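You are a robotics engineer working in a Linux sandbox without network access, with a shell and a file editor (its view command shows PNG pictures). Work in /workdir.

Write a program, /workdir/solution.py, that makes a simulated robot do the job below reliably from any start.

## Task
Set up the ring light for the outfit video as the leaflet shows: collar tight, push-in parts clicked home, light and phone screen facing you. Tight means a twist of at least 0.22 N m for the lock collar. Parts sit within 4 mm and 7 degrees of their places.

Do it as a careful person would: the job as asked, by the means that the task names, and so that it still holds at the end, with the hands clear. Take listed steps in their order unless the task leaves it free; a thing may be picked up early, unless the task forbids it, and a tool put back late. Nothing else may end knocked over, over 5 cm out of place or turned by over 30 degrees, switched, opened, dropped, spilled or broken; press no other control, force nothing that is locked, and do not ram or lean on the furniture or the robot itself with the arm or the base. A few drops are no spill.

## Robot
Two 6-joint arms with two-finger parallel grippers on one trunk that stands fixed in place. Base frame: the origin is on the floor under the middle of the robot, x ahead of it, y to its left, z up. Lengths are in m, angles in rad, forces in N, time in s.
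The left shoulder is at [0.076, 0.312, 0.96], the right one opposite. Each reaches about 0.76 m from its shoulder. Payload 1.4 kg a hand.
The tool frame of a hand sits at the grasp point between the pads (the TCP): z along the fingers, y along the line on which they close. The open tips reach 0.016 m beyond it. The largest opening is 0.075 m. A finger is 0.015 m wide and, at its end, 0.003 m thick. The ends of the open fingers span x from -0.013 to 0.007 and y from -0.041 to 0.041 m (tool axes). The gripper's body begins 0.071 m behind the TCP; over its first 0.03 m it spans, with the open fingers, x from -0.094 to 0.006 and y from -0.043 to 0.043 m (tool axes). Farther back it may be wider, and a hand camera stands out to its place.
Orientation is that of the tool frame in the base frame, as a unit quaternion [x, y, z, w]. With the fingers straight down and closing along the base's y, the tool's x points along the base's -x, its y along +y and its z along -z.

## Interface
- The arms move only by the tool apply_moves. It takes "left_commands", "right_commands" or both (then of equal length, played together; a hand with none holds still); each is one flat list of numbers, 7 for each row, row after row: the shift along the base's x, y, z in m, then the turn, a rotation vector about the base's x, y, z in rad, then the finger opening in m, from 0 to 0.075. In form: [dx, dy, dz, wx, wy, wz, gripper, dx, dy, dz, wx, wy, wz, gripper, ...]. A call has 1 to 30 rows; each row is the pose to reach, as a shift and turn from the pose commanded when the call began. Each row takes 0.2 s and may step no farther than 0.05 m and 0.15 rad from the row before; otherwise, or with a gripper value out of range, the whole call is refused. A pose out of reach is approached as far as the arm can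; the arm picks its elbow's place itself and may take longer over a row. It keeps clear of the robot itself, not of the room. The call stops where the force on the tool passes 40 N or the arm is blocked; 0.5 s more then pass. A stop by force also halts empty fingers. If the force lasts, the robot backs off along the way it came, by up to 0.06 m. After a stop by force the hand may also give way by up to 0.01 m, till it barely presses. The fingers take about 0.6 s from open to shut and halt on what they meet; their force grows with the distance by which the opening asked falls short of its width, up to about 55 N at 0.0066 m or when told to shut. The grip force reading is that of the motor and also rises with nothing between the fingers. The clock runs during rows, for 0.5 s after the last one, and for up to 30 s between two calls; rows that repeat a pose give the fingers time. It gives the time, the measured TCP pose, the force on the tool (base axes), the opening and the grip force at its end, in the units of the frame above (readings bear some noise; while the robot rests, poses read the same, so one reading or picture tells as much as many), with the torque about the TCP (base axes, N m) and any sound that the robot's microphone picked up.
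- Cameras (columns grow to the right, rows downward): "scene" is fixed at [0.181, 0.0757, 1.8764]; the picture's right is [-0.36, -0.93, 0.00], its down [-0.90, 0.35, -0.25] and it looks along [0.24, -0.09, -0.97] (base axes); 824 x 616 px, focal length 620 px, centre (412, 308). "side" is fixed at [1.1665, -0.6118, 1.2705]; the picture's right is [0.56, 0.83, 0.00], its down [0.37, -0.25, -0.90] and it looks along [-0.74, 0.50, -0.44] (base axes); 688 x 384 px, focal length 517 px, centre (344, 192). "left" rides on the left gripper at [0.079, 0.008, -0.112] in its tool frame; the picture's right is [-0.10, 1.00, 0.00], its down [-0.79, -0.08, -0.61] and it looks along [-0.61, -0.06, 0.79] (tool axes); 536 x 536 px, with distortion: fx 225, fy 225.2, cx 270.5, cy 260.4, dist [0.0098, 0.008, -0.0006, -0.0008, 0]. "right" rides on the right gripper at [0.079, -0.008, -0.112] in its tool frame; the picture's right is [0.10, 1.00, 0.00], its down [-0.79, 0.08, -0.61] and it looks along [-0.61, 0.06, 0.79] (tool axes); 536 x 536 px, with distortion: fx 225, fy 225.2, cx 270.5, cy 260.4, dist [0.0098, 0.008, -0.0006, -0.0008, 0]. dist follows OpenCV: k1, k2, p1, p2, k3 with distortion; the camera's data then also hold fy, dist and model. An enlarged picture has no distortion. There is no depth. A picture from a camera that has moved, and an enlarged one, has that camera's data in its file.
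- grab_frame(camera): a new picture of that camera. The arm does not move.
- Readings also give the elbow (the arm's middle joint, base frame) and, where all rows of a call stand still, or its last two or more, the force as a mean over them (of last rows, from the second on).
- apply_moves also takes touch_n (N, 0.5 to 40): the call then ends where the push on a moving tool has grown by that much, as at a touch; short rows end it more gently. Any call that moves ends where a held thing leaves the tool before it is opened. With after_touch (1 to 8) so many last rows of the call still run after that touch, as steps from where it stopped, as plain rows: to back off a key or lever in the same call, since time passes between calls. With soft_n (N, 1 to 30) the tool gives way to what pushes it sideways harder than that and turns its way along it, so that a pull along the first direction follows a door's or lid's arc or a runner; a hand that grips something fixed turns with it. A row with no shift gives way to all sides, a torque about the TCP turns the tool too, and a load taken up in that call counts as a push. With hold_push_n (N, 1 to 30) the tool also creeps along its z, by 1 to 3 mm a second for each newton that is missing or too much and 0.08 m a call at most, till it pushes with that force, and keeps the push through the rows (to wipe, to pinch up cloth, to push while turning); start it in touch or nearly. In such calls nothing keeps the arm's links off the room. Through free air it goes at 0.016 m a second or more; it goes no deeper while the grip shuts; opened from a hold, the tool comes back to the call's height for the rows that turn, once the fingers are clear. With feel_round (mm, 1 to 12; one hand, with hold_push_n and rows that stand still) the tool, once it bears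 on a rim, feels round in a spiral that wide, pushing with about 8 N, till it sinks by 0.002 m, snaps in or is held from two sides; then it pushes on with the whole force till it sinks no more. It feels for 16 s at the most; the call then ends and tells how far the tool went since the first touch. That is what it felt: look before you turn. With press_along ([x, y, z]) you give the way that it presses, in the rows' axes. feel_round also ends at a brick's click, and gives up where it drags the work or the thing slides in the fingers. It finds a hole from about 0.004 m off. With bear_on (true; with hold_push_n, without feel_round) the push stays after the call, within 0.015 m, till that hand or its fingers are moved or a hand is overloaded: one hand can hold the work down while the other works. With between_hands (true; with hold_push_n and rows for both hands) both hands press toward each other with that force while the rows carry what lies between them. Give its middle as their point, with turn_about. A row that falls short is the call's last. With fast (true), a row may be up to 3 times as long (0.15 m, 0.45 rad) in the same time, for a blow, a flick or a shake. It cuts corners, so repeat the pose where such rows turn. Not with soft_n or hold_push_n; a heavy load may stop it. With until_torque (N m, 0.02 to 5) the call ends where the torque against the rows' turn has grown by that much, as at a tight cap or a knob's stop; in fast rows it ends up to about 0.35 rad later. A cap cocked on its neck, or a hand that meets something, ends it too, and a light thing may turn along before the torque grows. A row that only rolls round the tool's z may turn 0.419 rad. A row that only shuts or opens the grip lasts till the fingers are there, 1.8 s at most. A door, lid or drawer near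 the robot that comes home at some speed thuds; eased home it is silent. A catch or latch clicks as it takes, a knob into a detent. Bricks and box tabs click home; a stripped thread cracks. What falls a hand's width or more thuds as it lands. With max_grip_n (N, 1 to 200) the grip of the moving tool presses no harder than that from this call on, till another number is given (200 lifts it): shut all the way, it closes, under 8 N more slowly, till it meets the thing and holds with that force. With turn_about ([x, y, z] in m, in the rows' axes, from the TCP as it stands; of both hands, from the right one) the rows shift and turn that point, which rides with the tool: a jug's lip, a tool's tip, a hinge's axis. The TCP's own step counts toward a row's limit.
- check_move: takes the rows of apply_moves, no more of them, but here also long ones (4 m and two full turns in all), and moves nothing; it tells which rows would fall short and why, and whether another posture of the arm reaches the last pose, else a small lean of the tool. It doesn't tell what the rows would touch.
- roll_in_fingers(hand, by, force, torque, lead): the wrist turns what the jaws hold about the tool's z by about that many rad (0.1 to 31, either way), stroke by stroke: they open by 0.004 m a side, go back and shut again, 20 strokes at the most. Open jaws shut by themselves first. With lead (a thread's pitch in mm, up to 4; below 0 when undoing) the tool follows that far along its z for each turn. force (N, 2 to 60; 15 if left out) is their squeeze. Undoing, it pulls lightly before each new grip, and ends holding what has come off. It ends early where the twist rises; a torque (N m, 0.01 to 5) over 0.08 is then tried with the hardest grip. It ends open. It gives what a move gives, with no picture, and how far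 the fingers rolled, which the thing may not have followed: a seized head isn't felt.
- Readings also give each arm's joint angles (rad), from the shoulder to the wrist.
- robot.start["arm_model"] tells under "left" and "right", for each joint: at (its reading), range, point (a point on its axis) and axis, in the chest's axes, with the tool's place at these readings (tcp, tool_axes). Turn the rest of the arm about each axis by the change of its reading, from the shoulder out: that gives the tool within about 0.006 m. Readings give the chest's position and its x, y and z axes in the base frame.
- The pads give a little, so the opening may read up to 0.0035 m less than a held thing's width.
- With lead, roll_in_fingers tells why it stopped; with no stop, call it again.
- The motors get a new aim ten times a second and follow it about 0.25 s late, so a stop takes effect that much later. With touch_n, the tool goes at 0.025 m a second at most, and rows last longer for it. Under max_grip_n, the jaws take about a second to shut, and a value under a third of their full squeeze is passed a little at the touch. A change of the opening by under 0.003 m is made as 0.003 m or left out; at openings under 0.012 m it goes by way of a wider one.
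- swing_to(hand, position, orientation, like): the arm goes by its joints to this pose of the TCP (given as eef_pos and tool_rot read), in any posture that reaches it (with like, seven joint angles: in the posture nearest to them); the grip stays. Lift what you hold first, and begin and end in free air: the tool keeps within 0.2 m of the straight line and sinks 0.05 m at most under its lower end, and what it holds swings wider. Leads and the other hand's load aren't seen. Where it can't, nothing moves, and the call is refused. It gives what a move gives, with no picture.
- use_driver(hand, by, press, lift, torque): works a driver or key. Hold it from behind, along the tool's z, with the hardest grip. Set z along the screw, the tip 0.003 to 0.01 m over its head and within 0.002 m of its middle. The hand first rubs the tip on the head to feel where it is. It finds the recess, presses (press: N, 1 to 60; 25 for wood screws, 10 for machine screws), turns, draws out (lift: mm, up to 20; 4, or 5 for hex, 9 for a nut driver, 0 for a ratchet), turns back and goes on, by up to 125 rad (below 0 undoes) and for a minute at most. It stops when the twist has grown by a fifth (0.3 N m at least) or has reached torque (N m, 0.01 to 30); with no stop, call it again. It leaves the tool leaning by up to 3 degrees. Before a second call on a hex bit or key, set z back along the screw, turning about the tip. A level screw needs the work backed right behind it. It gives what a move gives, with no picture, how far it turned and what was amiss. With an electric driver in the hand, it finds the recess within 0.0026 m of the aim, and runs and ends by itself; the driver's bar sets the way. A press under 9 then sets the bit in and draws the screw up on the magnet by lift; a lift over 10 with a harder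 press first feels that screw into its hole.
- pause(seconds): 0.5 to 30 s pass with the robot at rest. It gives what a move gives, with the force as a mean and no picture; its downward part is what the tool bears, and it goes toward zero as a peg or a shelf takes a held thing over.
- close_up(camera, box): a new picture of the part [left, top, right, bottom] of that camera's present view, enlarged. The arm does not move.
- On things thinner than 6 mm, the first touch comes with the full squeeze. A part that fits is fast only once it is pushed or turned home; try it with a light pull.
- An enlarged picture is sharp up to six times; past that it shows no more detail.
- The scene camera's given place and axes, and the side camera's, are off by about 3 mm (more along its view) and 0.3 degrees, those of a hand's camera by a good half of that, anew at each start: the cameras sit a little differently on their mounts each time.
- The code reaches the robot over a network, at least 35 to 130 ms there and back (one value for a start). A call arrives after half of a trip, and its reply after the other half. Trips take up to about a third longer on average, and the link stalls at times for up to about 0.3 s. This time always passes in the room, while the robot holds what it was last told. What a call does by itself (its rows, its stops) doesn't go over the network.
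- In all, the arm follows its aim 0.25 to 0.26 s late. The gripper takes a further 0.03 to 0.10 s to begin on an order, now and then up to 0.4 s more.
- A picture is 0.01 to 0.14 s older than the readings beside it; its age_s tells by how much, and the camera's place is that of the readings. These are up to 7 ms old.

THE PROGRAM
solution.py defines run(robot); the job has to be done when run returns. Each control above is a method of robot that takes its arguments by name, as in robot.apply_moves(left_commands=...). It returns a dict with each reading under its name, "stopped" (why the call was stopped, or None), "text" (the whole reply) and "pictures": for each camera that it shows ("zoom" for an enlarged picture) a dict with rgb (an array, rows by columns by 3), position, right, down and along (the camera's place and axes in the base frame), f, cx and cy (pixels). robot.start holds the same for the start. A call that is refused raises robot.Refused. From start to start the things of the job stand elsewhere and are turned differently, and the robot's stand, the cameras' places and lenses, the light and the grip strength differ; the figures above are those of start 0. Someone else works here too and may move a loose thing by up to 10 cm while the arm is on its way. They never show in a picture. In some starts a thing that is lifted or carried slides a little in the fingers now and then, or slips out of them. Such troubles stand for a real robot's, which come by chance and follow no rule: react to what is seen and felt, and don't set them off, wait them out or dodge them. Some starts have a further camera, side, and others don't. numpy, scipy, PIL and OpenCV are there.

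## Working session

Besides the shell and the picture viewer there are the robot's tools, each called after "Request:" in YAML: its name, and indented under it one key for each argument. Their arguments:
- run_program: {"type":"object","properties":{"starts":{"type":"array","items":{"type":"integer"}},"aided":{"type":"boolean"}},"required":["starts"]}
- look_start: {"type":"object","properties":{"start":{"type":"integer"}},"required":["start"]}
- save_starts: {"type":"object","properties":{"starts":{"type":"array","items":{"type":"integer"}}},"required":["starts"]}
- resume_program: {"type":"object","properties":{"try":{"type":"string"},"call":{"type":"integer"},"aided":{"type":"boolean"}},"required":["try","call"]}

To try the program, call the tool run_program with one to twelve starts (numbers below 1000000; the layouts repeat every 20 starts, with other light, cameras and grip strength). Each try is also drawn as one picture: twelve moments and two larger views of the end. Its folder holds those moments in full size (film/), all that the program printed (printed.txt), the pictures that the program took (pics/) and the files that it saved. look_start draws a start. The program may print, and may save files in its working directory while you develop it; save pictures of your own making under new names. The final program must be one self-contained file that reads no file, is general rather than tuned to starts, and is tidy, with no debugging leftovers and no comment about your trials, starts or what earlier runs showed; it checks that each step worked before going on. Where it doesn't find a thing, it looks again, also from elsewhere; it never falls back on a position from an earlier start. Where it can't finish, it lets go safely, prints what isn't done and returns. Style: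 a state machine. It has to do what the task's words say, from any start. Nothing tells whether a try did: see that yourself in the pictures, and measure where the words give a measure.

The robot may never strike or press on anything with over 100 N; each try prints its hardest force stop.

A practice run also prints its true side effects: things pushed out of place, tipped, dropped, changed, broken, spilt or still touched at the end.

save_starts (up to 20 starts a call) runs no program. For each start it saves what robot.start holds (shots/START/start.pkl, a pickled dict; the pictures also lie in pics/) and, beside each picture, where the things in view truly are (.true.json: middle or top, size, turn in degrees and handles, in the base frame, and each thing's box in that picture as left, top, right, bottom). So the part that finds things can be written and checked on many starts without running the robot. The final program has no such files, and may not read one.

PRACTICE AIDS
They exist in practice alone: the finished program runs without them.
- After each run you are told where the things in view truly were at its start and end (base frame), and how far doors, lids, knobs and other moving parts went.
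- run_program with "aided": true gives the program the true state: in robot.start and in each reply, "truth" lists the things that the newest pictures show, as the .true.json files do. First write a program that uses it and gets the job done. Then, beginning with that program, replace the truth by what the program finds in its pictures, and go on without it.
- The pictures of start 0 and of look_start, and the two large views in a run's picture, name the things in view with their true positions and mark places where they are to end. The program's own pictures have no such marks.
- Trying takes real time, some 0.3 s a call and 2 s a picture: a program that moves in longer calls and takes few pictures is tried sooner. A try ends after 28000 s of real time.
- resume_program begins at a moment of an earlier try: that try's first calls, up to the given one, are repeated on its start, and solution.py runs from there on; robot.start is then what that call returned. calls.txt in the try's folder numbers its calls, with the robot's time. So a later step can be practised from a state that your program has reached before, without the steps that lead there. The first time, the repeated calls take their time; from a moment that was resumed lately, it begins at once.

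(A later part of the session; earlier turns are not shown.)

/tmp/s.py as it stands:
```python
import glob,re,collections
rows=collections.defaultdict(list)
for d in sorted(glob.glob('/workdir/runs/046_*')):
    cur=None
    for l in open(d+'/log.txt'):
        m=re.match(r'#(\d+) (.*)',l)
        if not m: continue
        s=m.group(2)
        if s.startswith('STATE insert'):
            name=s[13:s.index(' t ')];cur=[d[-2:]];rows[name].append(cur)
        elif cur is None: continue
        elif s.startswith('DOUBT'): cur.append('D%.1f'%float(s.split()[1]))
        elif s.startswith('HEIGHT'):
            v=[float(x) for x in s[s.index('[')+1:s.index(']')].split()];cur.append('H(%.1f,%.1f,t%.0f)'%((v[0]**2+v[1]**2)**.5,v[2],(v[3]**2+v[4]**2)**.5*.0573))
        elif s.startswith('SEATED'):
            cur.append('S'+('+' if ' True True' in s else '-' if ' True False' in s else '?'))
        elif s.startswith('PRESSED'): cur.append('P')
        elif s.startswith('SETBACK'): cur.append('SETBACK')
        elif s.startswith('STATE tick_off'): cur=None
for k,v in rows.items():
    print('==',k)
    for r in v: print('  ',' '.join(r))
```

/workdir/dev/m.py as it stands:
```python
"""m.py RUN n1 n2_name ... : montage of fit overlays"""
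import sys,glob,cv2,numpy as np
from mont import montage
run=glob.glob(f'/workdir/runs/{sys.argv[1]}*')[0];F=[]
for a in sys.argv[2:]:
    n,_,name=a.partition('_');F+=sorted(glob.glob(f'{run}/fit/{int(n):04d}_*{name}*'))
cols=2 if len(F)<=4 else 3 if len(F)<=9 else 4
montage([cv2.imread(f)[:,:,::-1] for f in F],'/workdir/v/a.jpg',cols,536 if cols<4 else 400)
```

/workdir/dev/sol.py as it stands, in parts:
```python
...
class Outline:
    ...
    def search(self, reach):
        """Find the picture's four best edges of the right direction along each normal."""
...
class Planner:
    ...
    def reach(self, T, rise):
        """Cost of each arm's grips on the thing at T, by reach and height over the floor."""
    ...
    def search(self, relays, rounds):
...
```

Request:
run_program:
  starts: [101,104,105,112,114,115,118,119,111,109,108,100]

```text
start 101: the program ran to its end; ended at 1437 s after 865 calls; force stops 0; side effects: none; picture: runs/047_start101/film.png
truly, at the start (base frame, m): light stand base middle [0.469, -0.177, 0.793], turned 172.0 degrees; shutter remote middle [0.732, -0.355, 0.727], turned 121.0 degrees; crossbar middle [0.317, 0.194, 0.737], turned 91.0 degrees; phone middle [0.479, 0.232, 0.8], turned -89.0 degrees; battery pack middle [0.351, -0.491, 0.742], turned -118.0 degrees; battery pack middle [0.361, -0.422, 0.742], turned -5.0 degrees; dimmer knob middle [0.515, -0.319, 0.738], turned -176.0 degrees; lock collar middle [0.554, -0.497, 0.737], turned -78.0 degrees; ring light middle [0.6, 0.189, 0.82], turned -89.0 degrees; phone cradle middle [0.481, 0.102, 0.768], turned -89.0 degrees; microphone middle [0.501, -0.54, 0.74], turned 142.0 degrees; microphone windshield middle [0.373, -0.34, 0.747],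 turned 131.0 degrees; beige felt board middle [0.503, -0.113, 0.731], turned -89.0 degrees
truly, at the end (base frame, m): light stand base middle [0.43, -0.131, 0.793], turned -86.0 degrees; shutter remote middle [0.4, -0.23, 0.771], turned -86.0 degrees; crossbar middle [0.474, -0.128, 0.817], turned -87.0 degrees; phone middle [0.466, 0.007, 0.905], turned -87.0 degrees; battery pack middle [0.392, -0.109, 0.759], turned 93.0 degrees; battery pack middle [0.388, -0.041, 0.759], turned 94.0 degrees; dimmer knob middle [0.397, -0.175, 0.755], turned 173.0 degrees; lock collar middle [0.475, -0.128, 0.824], turned -46.0 degrees; ring light middle [0.475, -0.128, 0.932], turned -87.0 degrees; phone cradle middle [0.467, 0.007, 0.855], turned -87.0 degrees; microphone middle [0.482, -0.263, 0.855], turned 143.0 degrees; microphone windshield middle [0.482, -0.263, 0.885], turned -91.0 degrees; floral shorts middle [0.459, 0.469, 0.754], its own corners (two of the hem, then the upper outer ends) [[0.449, 0.423, 0.721], [0.578, 0.432, 0.721], [0.578, 0.536, 0.725], [0.429, 0.562, 0.722]], the middle of its top edge [0.535, 0.489, 0.721], 18% lying open
The stand is set up.

start 104: the program ran to its end; ended at 1341 s after 786 calls; force stops 0; side effects: none; picture: runs/047_start104/film.png
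truly, at the start (base frame, m): light stand base middle [0.495, 0.0, 0.793], turned -90.0 degrees; shutter remote middle [0.327, -0.32, 0.755], turned -30.0 degrees; crossbar middle [0.338, 0.123, 0.748], turned 107.0 degrees; phone middle [0.435, 0.345, 0.8], turned -90.0 degrees; battery pack middle [0.414, -0.451, 0.74], turned 54.0 degrees; battery pack middle [0.497, -0.357, 0.742], turned 101.0 degrees; dimmer knob middle [0.265, -0.186, 0.729], turned -138.0 degrees; lock collar middle [0.331, -0.39, 0.737], turned -89.0 degrees; ring light middle [0.555, 0.3, 0.82], turned -90.0 degrees; phone cradle middle [0.436, 0.215, 0.768], turned -90.0 degrees; microphone middle [0.611, -0.158, 0.74], turned 170.0 degrees; microphone windshield middle [0.595, -0.288, 0.747], turned 113.0 degrees; beige felt board middle [0.455, 0.0, 0.731], turned -90.0 degrees; floral shorts middle [0.409, 0.569, 0.754], its own corners (two of the hem, then the upper outer ends) [[0.399, 0.523, 0.721], [0.528, 0.532, 0.721], [0.528, 0.636, 0.725], [0.379, 0.662, 0.722]], the middle of its top edge [0.485, 0.589, 0.721], 18% lying open
truly, at the end (base frame, m): light stand base middle [0.415, -0.05, 0.793], turned -90.0 degrees; shutter remote middle [0.378, -0.148, 0.771], turned -90.0 degrees; crossbar middle [0.459, -0.05, 0.817], turned -91.0 degrees; phone middle [0.461, 0.084, 0.905], turned -90.0 degrees; battery pack middle [0.379, -0.026, 0.759], turned 90.0 degrees; battery pack middle [0.379, 0.042, 0.759], turned -90.0 degrees; dimmer knob middle [0.379, -0.092, 0.755], turned -48.0 degrees; lock collar middle [0.46, -0.05, 0.824], turned -47.0 degrees; ring light middle [0.46, -0.05, 0.932], turned -90.0 degrees; phone cradle middle [0.462, 0.085, 0.855], turned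 -90.0 degrees; microphone middle [0.457, -0.185, 0.855], turned -82.0 degrees; microphone windshield middle [0.457, -0.185, 0.885], turned -164.0 degrees; floral shorts middle [0.409, 0.569, 0.754], its own corners (two of the hem, then the upper outer ends) [[0.399, 0.523, 0.721], [0.528, 0.532, 0.721], [0.528, 0.636, 0.725], [0.379, 0.662, 0.722]], the middle of its top edge [0.485, 0.589, 0.721], 18% lying open
Setback: the battery is not where it was.
The stand is set up.

start 105: the program ran to its end; ended at 1421 s after 823 calls; force stops 0; side effects: rl phone is still touched; picture: runs/047_start105/film.png
truly, at the start (base frame, m): light stand base middle [0.585, -0.148, 0.793], turned -90.0 degrees; shutter remote middle [0.581, -0.307, 0.755], turned 82.0 degrees; crossbar middle [0.382, 0.054, 0.742], turned -91.0 degrees; phone middle [0.525, 0.197, 0.8], turned -90.0 degrees; battery pack middle [0.455, -0.293, 0.742], turned -123.0 degrees; battery pack middle [0.565, -0.528, 0.742], turned -173.0 degrees; dimmer knob middle [0.467, -0.505, 0.738], turned -50.0 degrees; lock collar middle [0.564, -0.391, 0.737], turned 167.0 degrees; ring light middle [0.645, 0.152, 0.82], turned -90.0 degrees; phone cradle middle [0.525, 0.067, 0.768], turned -90.0 degrees; microphone middle [0.516, -0.31, 0.74], turned -165.0 degrees; microphone windshield middle [0.634, -0.513, 0.747], turned 108.0 degrees; floral shorts middle [0.509, 0.419, 0.754], its own corners (two of the hem, then the upper outer ends) [[0.499, 0.373, 0.721], [0.628, 0.382, 0.721], [0.628, 0.486, 0.725], [0.479, 0.512, 0.722]], the middle of its top edge [0.585, 0.439, 0.721], 18% lying open; beige felt board middle [0.545, -0.148, 0.731], turned -90.0 degrees
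truly, at the end (base frame, m): light stand base middle [0.507, -0.159, 0.793], turned -92.0 degrees; shutter remote middle [0.469, -0.256, 0.771], turned -92.0 degrees; crossbar middle [0.551, -0.161, 0.817], turned -91.0 degrees; phone middle [0.215, 0.433, 1.074], turned -48.0 degrees; battery pack middle [0.472, -0.134, 0.759], turned -92.0 degrees; battery pack middle [0.474, -0.066, 0.759], turned -92.0 degrees; dimmer knob middle [0.47, -0.2, 0.755], turned 22.0 degrees; lock collar middle [0.552, -0.16, 0.824], turned -160.0 degrees; ring light middle [0.552, -0.16, 0.932], turned -91.0 degrees; phone cradle middle [0.553, -0.026, 0.855], turned -90.0 degrees; microphone middle [0.55, -0.296, 0.855], turned -56.0 degrees; microphone windshield middle [0.55, -0.296, 0.885], turned 132.0 degrees
Setback: the second battery is not where it was.
Setback: the ring light is not in its seat.
Setback: the left arm cannot reach there.
Setback: no grip reaches the phone.
Setback: no grip reaches the phone.
Setback: no grip reaches the phone.
Setback: no grip reaches the phone.
Setback: no grip reaches the phone.
Setback: no grip reaches the phone.
Setback: no grip reaches the phone.
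Setback: no grip reaches the phone.
Stopped, as no grip reaches the phone. Not done: phone

start 112: the program ran to its end; ended at 1228 s after 764 calls; force stops 0; side effects: none; picture: runs/047_start112/film.png
truly, at the start (base frame, m): light stand base middle [0.49, -0.114, 0.793], turned -1.0 degrees; shutter remote middle [0.674, -0.446, 0.755], turned -144.0 degrees; crossbar middle [0.392, 0.186, 0.75], turned -89.0 degrees; phone middle [0.493, 0.262, 0.8], turned -89.0 degrees; battery pack middle [0.528, -0.334, 0.742], turned 176.0 degrees; battery pack middle [0.423, -0.251, 0.742], turned -145.0 degrees; dimmer knob middle [0.521, -0.25, 0.738], turned 119.0 degrees; lock collar middle [0.563, -0.424, 0.737], turned -44.0 degrees; ring light middle [0.614, 0.219, 0.82], turned -89.0 degrees; phone cradle middle [0.495, 0.132, 0.768], turned -89.0 degrees; microphone middle [0.336, -0.422, 0.731], turned -175.0 degrees; microphone windshield middle [0.528, -0.552, 0.738], turned -166.0 degrees; beige felt board middle [0.517, -0.082, 0.731], turned -89.0 degrees; floral shorts middle [0.459, 0.469, 0.754], its own corners (two of the hem, then the upper outer ends) [[0.449, 0.423, 0.721], [0.578, 0.432, 0.721], [0.578, 0.536, 0.725], [0.429, 0.562, 0.722]], the middle of its top edge [0.535, 0.489, 0.721], 18% lying open
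truly, at the end (base frame, m): light stand base middle [0.452, -0.124, 0.793], turned -90.0 degrees; shutter remote middle [0.415, -0.221, 0.771], turned -91.0 degrees; crossbar middle [0.497, -0.124, 0.817], turned -90.0 degrees; phone middle [0.497, 0.011, 0.905], turned -90.0 degrees; battery pack middle [0.417, -0.1, 0.759], turned -91.0 degrees; battery pack middle [0.417, -0.032, 0.759], turned -91.0 degrees; dimmer knob middle [0.416, -0.166, 0.755], turned 150.0 degrees; lock collar middle [0.497, -0.124, 0.824], turned 8.0 degrees; ring light middle [0.498, -0.124, 0.932], turned -89.0 degrees; phone cradle middle [0.498, 0.011, 0.855], turned -90.0 degrees; microphone middle [0.497, -0.259, 0.855], turned 104.0 degrees; microphone windshield middle [0.497, -0.259, 0.885], turned 51.0 degrees; floral shorts middle [0.459, 0.469, 0.754], its own corners (two of the hem, then the upper outer ends) [[0.449, 0.423, 0.721], [0.578, 0.432, 0.721], [0.578, 0.536, 0.725], [0.429, 0.562, 0.722]], the middle of its top edge [0.535, 0.489, 0.721], 18% lying open
The stand is set up.

start 114: the program ran to its end; ended at 1253 s after 769 calls; force stops 0; side effects: none; picture: runs/047_start114/film.png
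truly, at the start (base frame, m): light stand base middle [0.515, -0.021, 0.793], turned -8.0 degrees; shutter remote middle [0.419, -0.207, 0.755], turned 54.0 degrees; crossbar middle [0.415, 0.296, 0.75], turned -83.0 degrees; phone middle [0.507, 0.393, 0.8], turned -92.0 degrees; battery pack middle [0.376, -0.298, 0.742], turned -49.0 degrees; battery pack middle [0.625, -0.151, 0.742], turned 90.0 degrees; dimmer knob middle [0.415, -0.368, 0.738], turned 65.0 degrees; lock collar middle [0.559, -0.341, 0.737], turned 6.0 degrees; ring light middle [0.625, 0.344, 0.82], turned -92.0 degrees; phone cradle middle [0.503, 0.263, 0.768], turned -92.0 degrees; microphone middle [0.563, -0.495, 0.731], turned 121.0 degrees; microphone windshield middle [0.538, -0.275, 0.747], turned -124.0 degrees; floral shorts middle [0.459, 0.619, 0.754], its own corners (two of the hem, then the upper outer ends) [[0.449, 0.573, 0.721], [0.578, 0.582, 0.721], [0.578, 0.686, 0.725], [0.429, 0.712, 0.722]], the middle of its top edge [0.535, 0.639, 0.721], 18% lying open
truly, at the end (base frame, m): light stand base middle [0.44, -0.032, 0.793], turned -96.0 degrees; shutter remote middle [0.394, -0.127, 0.771], turned -96.0 degrees; crossbar middle [0.484, -0.036, 0.817], turned -96.0 degrees; phone middle [0.499, 0.098, 0.905], turned -97.0 degrees; battery pack middle [0.413, 0.063, 0.758], turned -96.0 degrees; battery pack middle [0.406, -0.005, 0.758], turned 85.0 degrees; dimmer knob middle [0.4, -0.071, 0.755], turned 131.0 degrees; lock collar middle [0.484, -0.037, 0.824], turned 87.0 degrees; ring light middle [0.485, -0.037, 0.932], turned -94.0 degrees; phone cradle middle [0.5, 0.098, 0.855], turned -97.0 degrees; microphone middle [0.47, -0.171, 0.855], turned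 19.0 degrees; microphone windshield middle [0.47, -0.171, 0.885], turned -113.0 degrees
Setback: the crossbar is not where it was.
Setback: the crossbar did not stay where it was put.
Setback: the left arm was stopped: out of reach.
The stand is set up.

start 115: the program ran to its end; ended at 1070 s after 625 calls; force stops 0; side effects: rl ring is still touched; picture: runs/047_start115/film.png
truly, at the start (base frame, m): light stand base middle [0.496, -0.064, 0.793], turned -89.0 degrees; shutter remote middle [0.606, -0.432, 0.755], turned 43.0 degrees; crossbar middle [0.337, 0.028, 0.747], turned 82.0 degrees; phone middle [0.428, 0.28, 0.8], turned -89.0 degrees; battery pack middle [0.612, -0.272, 0.742], turned 149.0 degrees; battery pack middle [0.427, -0.492, 0.742], turned -91.0 degrees; dimmer knob middle [0.448, -0.319, 0.738], turned 74.0 degrees; lock collar middle [0.277, -0.252, 0.732], turned 154.0 degrees; ring light middle [0.549, 0.237, 0.82], turned -89.0 degrees; phone cradle middle [0.431, 0.15, 0.768], turned -89.0 degrees; microphone middle [0.34, -0.363, 0.74], turned -2.0 degrees; microphone windshield middle [0.404, -0.382, 0.747], turned 68.0 degrees; beige felt board middle [0.456, -0.065, 0.731], turned -89.0 degrees
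truly, at the end (base frame, m): light stand base middle [0.443, -0.13, 0.793], turned -88.0 degrees; shutter remote middle [0.411, -0.23, 0.771], turned -88.0 degrees; crossbar middle [0.488, -0.128, 0.817], turned -88.0 degrees; phone middle [0.396, 0.253, 0.8], turned -88.0 degrees; battery pack middle [0.403, -0.04, 0.759], turned -88.0 degrees; battery pack middle [0.406, -0.108, 0.759], turned 93.0 degrees; dimmer knob middle [0.408, -0.174, 0.755], turned 50.0 degrees; lock collar middle [0.488, -0.129, 0.824], turned 57.0 degrees; ring light middle [0.228, 0.44, 1.026], turned 40.0 degrees; phone cradle middle [0.484, 0.007, 0.855], turned -87.0 degrees; microphone middle [0.493, -0.263, 0.855], turned 171.0 degrees; microphone windshield middle [0.493, -0.263, 0.885], turned -147.0 degrees; floral shorts middle [0.409, 0.519, 0.754], its own corners (two of the hem, then the upper outer ends) [[0.399, 0.473, 0.721], [0.528, 0.482, 0.721], [0.528, 0.586, 0.725], [0.379, 0.612, 0.722]], the middle of its top edge [0.485, 0.539, 0.721], 18% lying open
Setback: the knob is not where it was.
Setback: the left arm cannot reach there.
Setback: no grip reaches the ring light.
Setback: no grip reaches the ring light.
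Setback: no grip reaches the ring light.
Setback: no grip reaches the ring light.
Setback: no grip reaches the ring light.
Setback: no grip reaches the ring light.
Setback: no grip reaches the ring light.
Setback: no grip reaches the ring light.
Stopped, as no grip reaches the ring light. Not done: ring light, phone

start 118: the program ran to its end; ended at 1170 s after 701 calls; force stops 0; side effects: none; picture: runs/047_start118/film.png
truly, at the start (base frame, m): light stand base middle [0.535, -0.096, 0.793], turned -89.0 degrees; shutter remote middle [0.762, -0.326, 0.746], turned -93.0 degrees; crossbar middle [0.419, 0.015, 0.742], turned -87.0 degrees; phone middle [0.47, 0.248, 0.8], turned -89.0 degrees; battery pack middle [0.592, -0.476, 0.742], turned 52.0 degrees; battery pack middle [0.474, -0.413, 0.742], turned 163.0 degrees; dimmer knob middle [0.315, -0.32, 0.733], turned 93.0 degrees; lock collar middle [0.411, -0.502, 0.737], turned 112.0 degrees; ring light middle [0.591, 0.205, 0.82], turned -89.0 degrees; phone cradle middle [0.472, 0.119, 0.768], turned -89.0 degrees; microphone middle [0.533, -0.275, 0.74], turned -35.0 degrees; microphone windshield middle [0.449, -0.272, 0.747], turned 144.0 degrees; beige felt board middle [0.495, -0.096, 0.731], turned -89.0 degrees
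truly, at the end (base frame, m): light stand base middle [0.442, -0.134, 0.793], turned -89.0 degrees; shutter remote middle [0.408, -0.233, 0.771], turned -89.0 degrees; crossbar middle [0.486, -0.133, 0.817], turned -89.0 degrees; phone middle [0.483, 0.002, 0.905], turned -89.0 degrees; battery pack middle [0.405, -0.11, 0.758], turned 91.0 degrees; battery pack middle [0.404, -0.042, 0.758], turned 91.0 degrees; dimmer knob middle [0.407, -0.176, 0.755], turned -26.0 degrees; lock collar middle [0.487, -0.133, 0.824], turned 162.0 degrees; ring light middle [0.487, -0.133, 0.932], turned -91.0 degrees; phone cradle middle [0.484, 0.002, 0.855], turned -89.0 degrees; microphone middle [0.489, -0.268, 0.855], turned 101.0 degrees; microphone windshield middle [0.489, -0.268, 0.885], turned 166.0 degrees; floral shorts middle [0.459, 0.469, 0.754], its own corners (two of the hem, then the upper outer ends) [[0.449, 0.423, 0.721], [0.578, 0.432, 0.721], [0.577, 0.536, 0.725], [0.429, 0.562, 0.722]], the middle of its top edge [0.535, 0.489, 0.721], 18% lying open
Setback: the windshield is not where it was.
The stand is set up.

start 119: the program ran to its end; ended at 1425 s after 890 calls; force stops 0; side effects: none; picture: runs/047_start119/film.png
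truly, at the start (base frame, m): light stand base middle [0.523, 0.012, 0.793], turned 7.0 degrees; shutter remote middle [0.506, -0.413, 0.755], turned -66.0 degrees; crossbar middle [0.318, 0.127, 0.733], turned 92.0 degrees; phone middle [0.485, 0.345, 0.8], turned -90.0 degrees; battery pack middle [0.657, -0.132, 0.742], turned -3.0 degrees; battery pack middle [0.594, -0.407, 0.742], turned 110.0 degrees; dimmer knob middle [0.355, -0.299, 0.738], turned -74.0 degrees; lock collar middle [0.51, -0.485, 0.728], turned 100.0 degrees; ring light middle [0.605, 0.3, 0.82], turned -90.0 degrees; phone cradle middle [0.486, 0.215, 0.768], turned -90.0 degrees; microphone middle [0.629, -0.291, 0.74], turned 96.0 degrees; microphone windshield middle [0.55, -0.175, 0.747], turned 173.0 degrees; beige felt board middle [0.505, 0.0, 0.731], turned -90.0 degrees; floral shorts middle [0.459, 0.569, 0.754], its own corners (two of the hem, then the upper outer ends) [[0.449, 0.523, 0.721], [0.578, 0.532, 0.721], [0.578, 0.636, 0.725], [0.429, 0.662, 0.722]], the middle of its top edge [0.535, 0.589, 0.721], 18% lying open
truly, at the end (base frame, m): light stand base middle [0.449, -0.124, 0.793], turned -91.0 degrees; shutter remote middle [0.41, -0.22, 0.771], turned -91.0 degrees; crossbar middle [0.494, -0.124, 0.817], turned -91.0 degrees; phone middle [0.497, 0.012, 0.905], turned -92.0 degrees; battery pack middle [0.413, -0.099, 0.759], turned 89.0 degrees; battery pack middle [0.414, -0.031, 0.759], turned -91.0 degrees; dimmer knob middle [0.412, -0.165, 0.755], turned -76.0 degrees; lock collar middle [0.494, -0.124, 0.824], turned 160.0 degrees; ring light middle [0.494, -0.124, 0.932], turned -91.0 degrees; phone cradle middle [0.497, 0.011, 0.855], turned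 -92.0 degrees; microphone middle [0.491, -0.259, 0.855], turned -155.0 degrees; microphone windshield middle [0.491, -0.259, 0.885], turned 119.0 degrees; floral shorts middle [0.459, 0.569, 0.754], its own corners (two of the hem, then the upper outer ends) [[0.449, 0.523, 0.721], [0.578, 0.532, 0.721], [0.578, 0.636, 0.725], [0.429, 0.662, 0.722]], the middle of its top edge [0.535, 0.589, 0.721], 18% lying open
Setback: the crossbar is not in the fingers.
The stand is set up.

start 111: the program ran to its end; ended at 1249 s after 791 calls; force stops 0; side effects: none; picture: runs/047_start111/film.png
truly, at the start (base frame, m): light stand base middle [0.506, -0.062, 0.793], turned -18.0 degrees; shutter remote middle [0.438, -0.209, 0.755], turned 170.0 degrees; crossbar middle [0.322, 0.283, 0.733], turned 89.0 degrees; phone middle [0.485, 0.345, 0.8], turned -90.0 degrees; battery pack middle [0.686, -0.267, 0.739], turned 113.0 degrees; battery pack middle [0.513, -0.308, 0.742], turned -178.0 degrees; dimmer knob middle [0.653, -0.204, 0.738], turned -158.0 degrees; lock collar middle [0.549, -0.394, 0.737], turned -122.0 degrees; ring light middle [0.605, 0.3, 0.82], turned -90.0 degrees; phone cradle middle [0.486, 0.215, 0.768], turned -90.0 degrees; microphone middle [0.316, -0.258, 0.731], turned 111.0 degrees; microphone windshield middle [0.456, -0.52, 0.738], turned 66.0 degrees; beige felt board middle [0.505, 0.0, 0.731], turned -90.0 degrees
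truly, at the end (base frame, m): light stand base middle [0.443, -0.041, 0.793], turned -92.0 degrees; shutter remote middle [0.403, -0.137, 0.771], turned -93.0 degrees; crossbar middle [0.488, -0.043, 0.817], turned -92.0 degrees; phone middle [0.493, 0.092, 0.905], turned -92.0 degrees; battery pack middle [0.408, -0.016, 0.759], turned 86.0 degrees; battery pack middle [0.411, 0.052, 0.759], turned -92.0 degrees; dimmer knob middle [0.405, -0.082, 0.755], turned -160.0 degrees; lock collar middle [0.488, -0.043, 0.824], turned -80.0 degrees; ring light middle [0.488, -0.043, 0.932], turned -94.0 degrees; phone cradle middle [0.493, 0.091, 0.855], turned -92.0 degrees; microphone middle [0.483, -0.178, 0.855], turned -167.0 degrees; microphone windshield middle [0.483, -0.178, 0.885], turned -113.0 degrees; floral shorts middle [0.459, 0.569, 0.754], its own corners (two of the hem, then the upper outer ends) [[0.449, 0.523, 0.721], [0.578, 0.532, 0.721], [0.578, 0.636, 0.725], [0.429, 0.662, 0.722]], the middle of its top edge [0.535, 0.589, 0.721], 18% lying open
Setback: the crossbar did not stay where it was put.
The stand is set up.

start 109: the program ran to its end; ended at 1249 s after 819 calls; force stops 0; side effects: none; picture: runs/047_start109/film.png
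truly, at the start (base frame, m): light stand base middle [0.55, 0.063, 0.792], turned 1.0 degrees; shutter remote middle [0.342, -0.332, 0.755], turned -171.0 degrees; crossbar middle [0.365, 0.265, 0.75], turned -90.0 degrees; phone middle [0.467, 0.34, 0.8], turned -90.0 degrees; battery pack middle [0.465, -0.191, 0.742], turned 19.0 degrees; battery pack middle [0.354, -0.396, 0.742], turned 166.0 degrees; dimmer knob middle [0.478, -0.332, 0.738], turned 91.0 degrees; lock collar middle [0.579, -0.144, 0.737], turned 128.0 degrees; ring light middle [0.587, 0.296, 0.82], turned -90.0 degrees; phone cradle middle [0.468, 0.21, 0.768], turned -90.0 degrees; microphone middle [0.561, -0.382, 0.74], turned 177.0 degrees; microphone windshield middle [0.615, -0.492, 0.738], turned 157.0 degrees; beige felt board middle [0.489, -0.005, 0.731], turned -90.0 degrees
truly, at the end (base frame, m): light stand base middle [0.413, -0.102, 0.793], turned -91.0 degrees; shutter remote middle [0.374, -0.2, 0.771], turned -91.0 degrees; crossbar middle [0.457, -0.103, 0.817], turned -91.0 degrees; phone middle [0.46, 0.033, 0.905], turned -91.0 degrees; battery pack middle [0.377, -0.078, 0.759], turned 88.0 degrees; battery pack middle [0.379, -0.01, 0.759], turned -90.0 degrees; dimmer knob middle [0.376, -0.143, 0.755], turned 20.0 degrees; lock collar middle [0.458, -0.103, 0.824], turned 147.0 degrees; ring light middle [0.458, -0.103, 0.932], turned -91.0 degrees; phone cradle middle [0.461, 0.032, 0.855], turned -91.0 degrees; microphone middle [0.454, -0.238, 0.855], turned -110.0 degrees; microphone windshield middle [0.454, -0.238, 0.885], turned -145.0 degrees; floral shorts middle [0.459, 0.569, 0.754], its own corners (two of the hem, then the upper outer ends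) [[0.449, 0.523, 0.721], [0.578, 0.532, 0.721], [0.577, 0.636, 0.725], [0.429, 0.662, 0.722]], the middle of its top edge [0.535, 0.589, 0.721], 18% lying open
The stand is set up.

start 108: the program ran to its end; ended at 1310 s after 777 calls; force stops 0; side effects: none; picture: runs/047_start108/film.png
truly, at the start (base frame, m): light stand base middle [0.54, 0.004, 0.793], turned -91.0 degrees; shutter remote middle [0.653, -0.258, 0.755], turned 67.0 degrees; crossbar middle [0.371, 0.308, 0.75], turned -92.0 degrees; phone middle [0.488, 0.35, 0.8], turned -91.0 degrees; battery pack middle [0.518, -0.183, 0.742], turned 42.0 degrees; battery pack middle [0.447, -0.488, 0.733], turned -25.0 degrees; dimmer knob middle [0.312, -0.152, 0.729], turned 129.0 degrees; lock collar middle [0.383, -0.363, 0.737], turned 33.0 degrees; ring light middle [0.608, 0.303, 0.82], turned -91.0 degrees; phone cradle middle [0.486, 0.22, 0.768], turned -91.0 degrees; microphone middle [0.642, -0.214, 0.74], turned 0.0 degrees; microphone windshield middle [0.595, -0.374, 0.747], turned -137.0 degrees; beige felt board middle [0.5, 0.005, 0.731], turned -91.0 degrees; floral shorts middle [0.459, 0.569, 0.754], its own corners (two of the hem, then the upper outer ends) [[0.449, 0.523, 0.721], [0.578, 0.532, 0.721], [0.578, 0.636, 0.725], [0.429, 0.662, 0.722]], the middle of its top edge [0.535, 0.589, 0.721], 18% lying open
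truly, at the end (base frame, m): light stand base middle [0.423, -0.122, 0.793], turned -92.0 degrees; shutter remote middle [0.384, -0.219, 0.771], turned -93.0 degrees; crossbar middle [0.468, -0.124, 0.817], turned -92.0 degrees; phone middle [0.471, 0.011, 0.905], turned -91.0 degrees; battery pack middle [0.39, -0.029, 0.759], turned 89.0 degrees; battery pack middle [0.388, -0.097, 0.758], turned 88.0 degrees; dimmer knob middle [0.386, -0.163, 0.755], turned 152.0 degrees; lock collar middle [0.468, -0.124, 0.824], turned 82.0 degrees; ring light middle [0.469, -0.124, 0.932], turned -92.0 degrees; phone cradle middle [0.472, 0.011, 0.855], turned -91.0 degrees; microphone middle [0.464, -0.259, 0.855], turned 118.0 degrees; microphone windshield middle [0.464, -0.259, 0.885], turned -100.0 degrees; floral shorts middle [0.459, 0.569, 0.754], its own corners (two of the hem, then the upper outer ends) [[0.449, 0.523, 0.721], [0.578, 0.532, 0.721], [0.578, 0.636, 0.725], [0.429, 0.662, 0.722]], the middle of its top edge [0.535, 0.589, 0.721], 18% lying open
Setback: the crossbar is not in the fingers.
Setback: the left arm was stopped: out of reach.
The stand is set up.

start 100: the program ran to its end; ended at 1273 s after 765 calls; force stops 0; side effects: none; picture: runs/047_start100/film.png
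truly, at the start (base frame, m): light stand base middle [0.545, 0.0, 0.793], turned -90.0 degrees; shutter remote middle [0.517, -0.205, 0.755], turned 151.0 degrees; crossbar middle [0.411, 0.219, 0.749], turned -97.0 degrees; phone middle [0.485, 0.345, 0.8], turned -90.0 degrees; battery pack middle [0.351, -0.205, 0.742], turned -176.0 degrees; battery pack middle [0.424, -0.313, 0.742], turned 6.0 degrees; dimmer knob middle [0.473, -0.452, 0.729], turned 111.0 degrees; lock collar middle [0.576, -0.414, 0.737], turned 168.0 degrees; ring light middle [0.605, 0.3, 0.82], turned -90.0 degrees; phone cradle middle [0.486, 0.215, 0.768], turned -90.0 degrees; microphone middle [0.654, -0.147, 0.74], turned -107.0 degrees; microphone windshield middle [0.587, -0.349, 0.747], turned -20.0 degrees; floral shorts middle [0.459, 0.569, 0.754], its own corners (two of the hem, then the upper outer ends) [[0.449, 0.523, 0.721], [0.578, 0.532, 0.721], [0.577, 0.636, 0.725], [0.429, 0.662, 0.722]], the middle of its top edge [0.535, 0.589, 0.721], 18% lying open
truly, at the end (base frame, m): light stand base middle [0.466, -0.113, 0.793], turned -91.0 degrees; shutter remote middle [0.427, -0.21, 0.771], turned -91.0 degrees; crossbar middle [0.51, -0.115, 0.817], turned -91.0 degrees; phone middle [0.513, 0.019, 0.905], turned -91.0 degrees; battery pack middle [0.431, -0.089, 0.758], turned -91.0 degrees; battery pack middle [0.432, -0.021, 0.758], turned 89.0 degrees; dimmer knob middle [0.429, -0.155, 0.755], turned -108.0 degrees; lock collar middle [0.511, -0.114, 0.824], turned -127.0 degrees; ring light middle [0.511, -0.114, 0.932], turned -91.0 degrees; phone cradle middle [0.514, 0.02, 0.855], turned -91.0 degrees; microphone middle [0.507, -0.25, 0.855], turned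 101.0 degrees; microphone windshield middle [0.507, -0.25, 0.885], turned 139.0 degrees; floral shorts middle [0.459, 0.569, 0.754], its own corners (two of the hem, then the upper outer ends) [[0.449, 0.523, 0.721], [0.578, 0.532, 0.721], [0.577, 0.636, 0.725], [0.429, 0.662, 0.722]], the middle of its top edge [0.535, 0.589, 0.721], 18% lying open
The stand is set up.
```

```bash
cd /workdir/runs; for s in 105 115; do echo == $s; n=$(grep -n "cannot reach" 047_start$s/log.txt | head -1 | cut -d: -f1); sed -n "$((n-32)),$((n+14))p" 047_start$s/log.txt | cut -c1-190; done
```

```text
== 105
#756   move right 4 push press at [ 554. -172. 1008.] short [ 0.9 -0.5  2.9] 0.6deg F [-1. -0.  6.] w31.8 push [-0. -0. -7.]
#757   move right 4 push press at [ 553. -172. 1007.] short [2.6 0.3 4.2] 0.9deg F [ 2.  0. 15.] w31.8 push [ -0.  -0. -14.]
#758 SAYS ['heard: snap']
#758   move right 9 push press at [ 553. -171. 1005.] short [ 1.9 -0.6  6.1] 0.2deg F [ 0.  1. 19.] w32.2 push [ -0.  -0. -14.] {'hold_push_n': 20.0, 'press_along': [0, 0, -1]}
#762   move right 8 line let_go at [ 522. -170. 1048.] short [-1.  -0.4  3.6] 0.5deg F [ 0. -0. -1.] w50.0
#762 PRESSED True
#762 STATE inspect ring light t 1256.6 wall 1758
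#763   right base ok  q0.74 s0 n330 moved [0.3 0.4 1.1] 0.1deg cpu0.1
#763   right ring light ok  q0.75 s1 n491 moved [1.3 2.4 3. ] 2.0deg cpu0.2
#763 SEATED ring light True True [ -2.03  46.69 108.6 ] tilt 2.1
#763 STATE tick_off ring light t 1256.6 wall 1759
#763 STATE choose phone t 1256.6 wall 1759
#764 STATE fetch phone t 1256.6 wall 1760
#764 PLAN phone 4/9:l50>48 w 0.07 cpu0.1
#765   move right 28 travel park at [ 127. -485. 1105.] short [ 1.  -0.2 -3.9] 0.7deg F [ 1. -0.  2.] w50.0
#766   move left 16 travel grip at [477. 193. 877.] short [ 1.7 -2.3  1.2] 0.8deg F [ 1. -0.  2.] w74.9
#767   left phone ok  q0.70 s1 n567 moved [ 1.7 -0.1  0.1] 0.5deg cpu0.1
#768   move left 5 line grip at [503. 189. 855.] short [2.4 1.3 3. ] 0.7deg F [-6.  1.  1.] w74.9
#769   left phone ok  q0.71 s2 n532 moved [ 1.   2.5 -0.1] 1.2deg cpu0.1
#770   move left 5 line grip at [524. 192. 845.] short [-0.4 -0.6 -1. ] 0.4deg F [-3.  1.  1.] w74.9
#770   settle [-0.41 -1.04 -0.78  0.76  0.81  5.61] [0 0 0 0 1 1] [ 0.    0.    0.    0.    4.75 -4.08]
#771   move left 2 settle grip at [524. 192. 845.] short [-0.5 -0.5 -0.4] 0.4deg F [-2.  0.  0.] w74.9
#771   settle [-0.78 -0.73 -1.07  5.28  2.72  2.15] [0 0 0 1 1 0] [ 0.    0.   -0.    4.59  4.71  0.  ]
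#772   move left 2 settle grip at [524. 190. 845.] short [-0.7  0.9 -0.6] 0.4deg F [-2. -1. -0.] w74.9
#772   settle [-0.54  0.71 -0.91 10.98  1.05  8.82] [0 0 0 1 1 0] [ 0.    0.    0.    4.56 -4.14  0.  ]
#773   move left 2 settle grip at [523. 191. 844.] short [-0.1 -0.1 -0.1] 0.1deg F [ 0. -0.  0.] w74.9
#775   move left 6 line take at [524. 191. 879.] short [-0.  -0.   0.9] 0.2deg F [ 0. -1. -4.] w67.5
#776   left phone ok  q0.66 s8 n646 moved [-9.3 -0.7  0.6] 6.2deg cpu0.4
#776 STATE insert phone t 1277.7 wall 1781
#777   move left 21 travel line_up at [551. -31. 999.] short [-0.5  0.6 -0.7] 0.4deg F [-5.  5. -4.] w67.5
#778   left cradle ok  q0.55 s4 n211 moved [ 7.5 -6.1  7.7] 1.8deg cpu0.2
#778   left phone ok  q0.63 s0 n647 moved [0. 0. 0.] 0.6deg cpu0.4
#778 SETBACK the left arm cannot reach there in ['insert', 'insert', 'line_up', 'line', 'straight']
#778 STATE recover phone t 1283.1 wall 1788
#779   move right 25 travel watcher at [ 461. -146. 1068.] short [-0.3  0.8  3.3] 0.8deg F [ 2. -1.  2.] w50.0
#780   right phone ok  q0.71 s1 n514 moved [-3.9 -2.6  3.7] 2.3deg cpu0.2
#781   move right 25 travel park at [ 128. -485. 1104.] short [ 0.4  0.  -3.8] 0.9deg F [ 2. -2.  1.] w50.0
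#782 STATE survey phone t 1296.9 wall 1805
#783   move left 23 travel park at [ 239.  446. 1114.] short [-0.3  1.2 -4.3] 0.9deg F [2. 1. 2.] w67.5
#784 STATE choose phone t 1302.2 wall 1812
#784 STATE carry_on phone t 1302.2 wall 1812
#784 PLAN phone none w  cpu0.0
#784 PLAN phone none w  cpu0.0
#784 SETBACK no grip reaches the phone in ['carry_on', 'put_away', 'leg']
#784 STATE recover phone t 1302.2 wall 1812
#785   move right 29 travel watcher at [ 143.  171. 1246.] short [-0.2 -1.9  1. ] 0.8deg F [1. 3. 4.] w67.9
#786   right phone ok  q0.74 s1 n629 moved [ 3.1  2.6 -0.7] 2.2deg cpu0.2
== 115
#566 PRESSED True
#566 STATE inspect windshield t 997.7 wall 1422
#567   right microphone ok  q0.74 s0 n32 moved [-0.5  1.2 -0.5] 0.2deg cpu0.0
#567   right windshield ok  q0.73 s0 n197 moved [ 0.1 -0.2  0.6] 0.5deg cpu0.2
#567 SEATED windshield True True [-0.35  0.3  46.18] tilt 0.6
#567 STATE tick_off windshield t 997.7 wall 1423
#567 STATE choose ring light t 997.7 wall 1423
#568 STATE fetch ring light t 997.7 wall 1424
#568 PLAN ring light 2/3:l51>52 w 0.029256937206060884 cpu0.0
#569   move right 17 travel park at [ 241. -463. 1119.] short [ 0.4 -0.9 -2.9] 0.4deg F [ 3. -1.  4.] w58.9
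#570   move left 28 travel grip at [525. 273. 927.] short [-1.1  0.1  1.5] 0.8deg F [ 1. -0.  1.] w48.1
#571   left ring light ok  q0.62 s0 n472 moved [ 1.3 -0.7 -1. ] 0.5deg cpu0.4
#572   move left 5 line grip at [540. 250. 909.] short [0.8 0.8 2.2] 0.7deg F [-3.  0.  1.] w48.1
#573   left ring light ok  q0.57 s0 n445 moved [-0.  -0.8 -0.9] 0.1deg cpu0.4
#574   move left 5 line grip at [551. 236. 896.] short [1.  0.2 1.1] 0.3deg F [-3. -2.  0.] w48.1
#574   settle [ 1.11  0.17  1.66  4.25 -3.49  3.5 ] [0 0 0 1 0 1] [ 0.    0.    0.   -8.49  0.   -2.87]
#575   move left 2 settle grip at [555. 236. 899.] short [-2.6  0.1 -2.2] 0.7deg F [-1. -0. -1.] w48.1
#575   settle [-2.94  0.27 -1.56  4.02 14.6   0.92] [0 0 0 1 0 0] [ 0.   0.   0.  14.3  0.   0. ]
#576   move left 2 settle grip at [553. 237. 898.] short [-1.2 -0.8 -0.7] 0.4deg F [-0. -0.  1.] w48.1
#576   settle [-1.44 -0.34 -0.23  1.86  6.49  0.04] [0 0 0 1 1 0] [0.   0.   0.   5.72 2.74 0.  ]
#577   move left 2 settle grip at [551. 236. 897.] short [0.9 0.7 0.5] 0.3deg F [-1. -1. -0.] w48.1
#580   move left 6 line take at [530. 231. 919.] short [21.2  5.3 13.7] 6.6deg F [-0.  0.  2.] w25.8
#581   left ring light BAD q0.37 s13 n354 moved [20.5  6.6  0.7] 12.0deg cpu0.4
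#582   left ring light ok  q0.50 s5 n347 moved [ 22.5  15.2 -12.3] 15.0deg cpu0.5
#582 STATE insert ring light t 1022.3 wall 1452
#583   move left 24 travel line_up at [ 493. -100. 1059.] short [ 3.1 -2.2  8.5] 1.9deg F [-5.  4. -4.] w22.6
#584   left base ok  q0.57 s9 n173 moved [ -7.2 -11.2   9.6] 1.2deg cpu0.1
#584   left ring light BAD q0.29 s2 n372 moved [-0.8  4.3 -1.9] 2.1deg cpu0.3
#585   left ring light BAD q0.32 s1 n384 moved [-0.7 11.7 -1.2] 5.8deg cpu0.4
#586   move right 18 travel watcher at [ 394. -196. 1089.] short [-0.9  1.1 -1.6] 0.5deg F [ 2. -0.  2.] w58.9
#587   right ring light ok  q0.71 s11 n505 moved [27.5 -5.4 -6. ] 18.6deg cpu0.4
#588   move right 18 travel park at [ 241. -464. 1113.] short [-0.6  0.9  2.8] 0.6deg F [-2.  1. -4.] w58.9
#588 SETBACK the left arm cannot reach there in ['insert', 'insert', 'line_up', 'line', 'straight']
#588 STATE recover ring light t 1039.5 wall 1479
#589   left ring light ok  q0.65 s2 n293 moved [-1.6 15.5  3.1] 9.9deg cpu0.3
#590 STATE survey ring light t 1041.4 wall 1483
#591   move left 27 travel park at [ 240.  461. 1128.] short [-2.1  4.  -8.4] 1.7deg F [ 1. -0. -3.] w22.6
#592   scene base ok  q0.67 s8 n384 moved [ -5.1 -10.3  -9.2] 1.1deg cpu0.4
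#593   scene phone BAD q0.35 s29 n364 moved [-26.5 -15.9  -0.1] 6.3deg cpu0.3
#595   scene phone ok  q0.63 s32 n407 moved [-28.  -23.7  -3. ] 7.5deg cpu0.3
#595 STATE choose ring light t 1047.6 wall 1496
#595 STATE carry_on ring light t 1047.6 wall 1496
#595 PLAN ring light none w  cpu0.0
#595 PLAN ring light none w  cpu0.0
#595 SETBACK no grip reaches the ring light in ['carry_on', 'put_away', 'leg']
#595 STATE recover ring light t 1047.6 wall 1496
#596   left ring light ok  q0.65 s1 n404 moved [3.6 2.2 3.8] 2.7deg cpu0.3
```

```bash
cd /workdir/runs; grep -H SETBACK 047_*/log.txt | grep -v "no grip reaches" | cut -c1-200; grep -H "out of reach" 047_*/raw.txt | python3 -c "
import sys,re
for l in sys.stdin:
    m=re.search(r'(left|right) hand out of reach[^|]*',l); s=m.group(1)
    a=re.search(s+r'_joint angles: (\[[^\]]*\])',l).group(1)
    print(l.split()[0],s,a,m.group(0)[58:190])
"; sed -i 's/046_/047_/' /tmp/s.py; python /tmp/s.py | awk '/^==/{print;next} {if (gsub(/H\(/,"H(")>1 || /SETBACK/) print}'
```

```text
047_start104/log.txt:#88 SETBACK the battery is not where it was in ['fetch', 'take', 'grip']
047_start105/log.txt:#35 SETBACK the second battery is not where it was in ['place_base', 'set_aside', 'examine']
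047_start105/log.txt:#703 SETBACK the ring light is not in its seat in ['inspect']
047_start105/log.txt:#778 SETBACK the left arm cannot reach there in ['insert', 'insert', 'line_up', 'line', 'straight']
047_start108/log.txt:#326 SETBACK the crossbar is not in the fingers in ['insert', 'insert', 'line_up', 'check_hold']
047_start108/log.txt:#653 SETBACK the left arm was stopped: out of reach in ['insert', 'insert', 'line_up', 'watcher', 'travel']
047_start111/log.txt:#294 SETBACK the crossbar did not stay where it was put in ['fetch', 'relay', 'set_down']
047_start114/log.txt:#283 SETBACK the crossbar is not where it was in ['fetch', 'take', 'grip']
047_start114/log.txt:#314 SETBACK the crossbar did not stay where it was put in ['fetch', 'relay', 'set_down']
047_start114/log.txt:#567 SETBACK the left arm was stopped: out of reach in ['insert', 'insert', 'line_up', 'watcher', 'travel']
047_start115/log.txt:#199 SETBACK the knob is not where it was in ['fetch', 'take', 'grip']
047_start115/log.txt:#588 SETBACK the left arm cannot reach there in ['insert', 'insert', 'line_up', 'line', 'straight']
047_start118/log.txt:#56 SETBACK the windshield is not where it was in ['place_base', 'set_aside', 'examine']
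047_start119/log.txt:#372 SETBACK the crossbar is not in the fingers in ['fetch', 'take', 'check_hold']
047_start108/raw.txt:#652 left [1.641, 0.094, 0.0, 1.471, 1.052, 2.314, 0.874] row 22 (row 22: the arm would meet the robot's body; short by 0.004 m and 0.0 rad) 
047_start114/raw.txt:#566 left [1.62, -0.065, 0.0, 1.55, 1.34, 2.386, 1.342] row 18 (row 18: the arm would meet the robot's body; short by 0.022 m and 0.052 rad) 
== battery
   12 D0.7 H(3.6,9.6,t0) D0.7 H(0.2,4.5,t0) S+
== second battery
   04 D0.7 H(4.1,10.0,t0) D0.7 H(0.3,4.9,t2) S+
== remote
== knob
== crossbar
   04 D1.1 H(1.0,19.2,t1) H(0.6,17.9,t1) D1.1 H(0.7,20.3,t2) H(1.4,-0.1,t1) S-
   08 SETBACK
   19 D1.5 H(0.9,2.8,t1) H(1.4,2.8,t2) D1.3 H(0.4,0.1,t2) S-
== collar
== cradle
   05 D0.8 H(1.6,2.1,t1) H(1.7,1.9,t1) S- P S+
== microphone
   01 D1.4 H(3.3,2.1,t1) H(3.4,2.2,t1) S- P S+
   14 D1.7 SETBACK
== windshield
   00 D0.9 H(0.7,2.7,t1) H(0.7,1.8,t1) S- P S+
   04 D1.2 H(7.4,9.3,t2) D1.1 H(5.8,11.2,t1) D1.1 H(0.4,1.8,t1) S- P S+
   08 D2.1 SETBACK
   14 D1.7 H(0.6,2.1,t0) H(0.8,2.0,t1) S- P S+
   15 D0.9 H(1.0,2.1,t3) H(1.5,2.2,t3) S- P S+
== ring light
   00 D1.5 H(5.1,16.6,t2) D1.5 H(1.9,0.4,t1) S- P S+
   05 D1.8 H(4.6,1.1,t1) S- SETBACK
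   15 SETBACK SETBACK SETBACK SETBACK SETBACK SETBACK SETBACK SETBACK SETBACK
== phone
   05 SETBACK SETBACK SETBACK SETBACK SETBACK SETBACK SETBACK SETBACK SETBACK
```

```bash
cd /workdir/dev; grep -E "^#5(7[6-9]|8[0-3]) " ../runs/047_start115/raw.txt | sed -E 's/right_[a-z_ ]+: [^|]*\| //g' | cut -c1-560; ./py m.py 047_start115 571 573 581 582 584_ring 587 589 593 596
```

```text
#576 apply_moves clock: 1017.1 | left_eef_pos: [0.5529, 0.2362, 0.8962] | left_tool_rot: [0.709, 0.557, -0.017, 0.431] | left_ft_force: [-0.1, -0.2, 0.7] | left_ft_torque: [-0.02, -0.02, -0.01] | left_width: 0.0481 | left_grasp_force: 0.1 | left_joint angles: [-0.017, 0.443, 0.0, 1.845, 0.234, 0.88, -1.597] | left_elbow: [0.1932, 0.302, 1.1991] | left joints allow a turn about the tool's z of: [0.349, -3.665]
#577 apply_moves clock: 1018.1 | left_eef_pos: [0.5507, 0.2352, 0.8949] | left_tool_rot: [0.709, 0.558, -0.022, 0.43] | left_ft_force: [-1.1, -0.8, -0.5] | left_ft_torque: [0.04, -0.03, 0.02] | left_width: 0.0481 | left_grasp_force: 0.0 | left_joint angles: [-0.016, 0.443, 0.0, 1.845, 0.244, 0.876, -1.597] | left_elbow: [0.1932, 0.302, 1.1991] | left joints allow a turn about the tool's z of: [0.349, -3.665]
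#578 apply_moves clock: 1019.6 | left_eef_pos: [0.5509, 0.2352, 0.8952] | left_tool_rot: [0.709, 0.558, -0.021, 0.43] | left_ft_force: [0.8, -0.6, -0.4] | left_mean force: [0.45, 0.19, -0.02] | left_ft_torque: [0.0, -0.01, -0.01] | left_width: 0.0319 | left_grasp_force: 58.5 | left_joint angles: [-0.016, 0.442, 0.0, 1.845, 0.243, 0.876, -1.595] | left_elbow: [0.1932, 0.302, 1.1991] | left joints allow a turn about the tool's z of: [0.349, -3.665]
#579 apply_moves clock: 1021.4 | left_eef_pos: [0.533, 0.2322, 0.9167] | left_tool_rot: [0.702, 0.578, -0.059, 0.412] | left_ft_force: [-0.8, 0.8, -0.1] | left_ft_torque: [0.0, 0.4, -0.08] | left_width: 0.0261 | left_grasp_force: 58.6 | left_joint angles: [-0.016, 0.389, 0.0, 1.787, 0.435, 0.86, -1.578] | left_elbow: [0.1799, 0.3018, 1.204] | left joints allow a turn about the tool's z of: [0.349, -3.665]
#580 swing_to clock: 1022.3 | left_eef_pos: [0.5299, 0.2304, 0.9166] | left_tool_rot: [0.698, 0.581, -0.07, 0.412] | left_ft_force: [-0.5, 0.1, 2.4] | left_ft_torque: [0.03, 0.24, -0.07] | left_width: 0.0258 | left_grasp_force: 59.0 | left_joint angles: [-0.016, 0.389, 0.0, 1.785, 0.449, 0.845, -1.569] | left_elbow: [0.1799, 0.3018, 1.204] | right_elbow: [0.0282, -0.27, 1.2159]
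#583 apply_moves clock: 1029.0 | left_eef_pos: [0.4913, -0.0991, 1.0612] | left_tool_rot: [0.672, 0.588, -0.147, 0.425] | left_ft_force: [-5.4, 4.0, -3.7] | left_ft_torque: [0.06, 0.07, -0.02] | left_width: 0.0226 | left_grasp_force: 59.0 | left_joint angles: [0.689, 0.648, 0.0, 0.89, 0.733, 1.18, -0.831] | left_elbow: [0.198, 0.1861, 1.171] | left joints allow a turn about the tool's z of: [1.222, -2.967]
```

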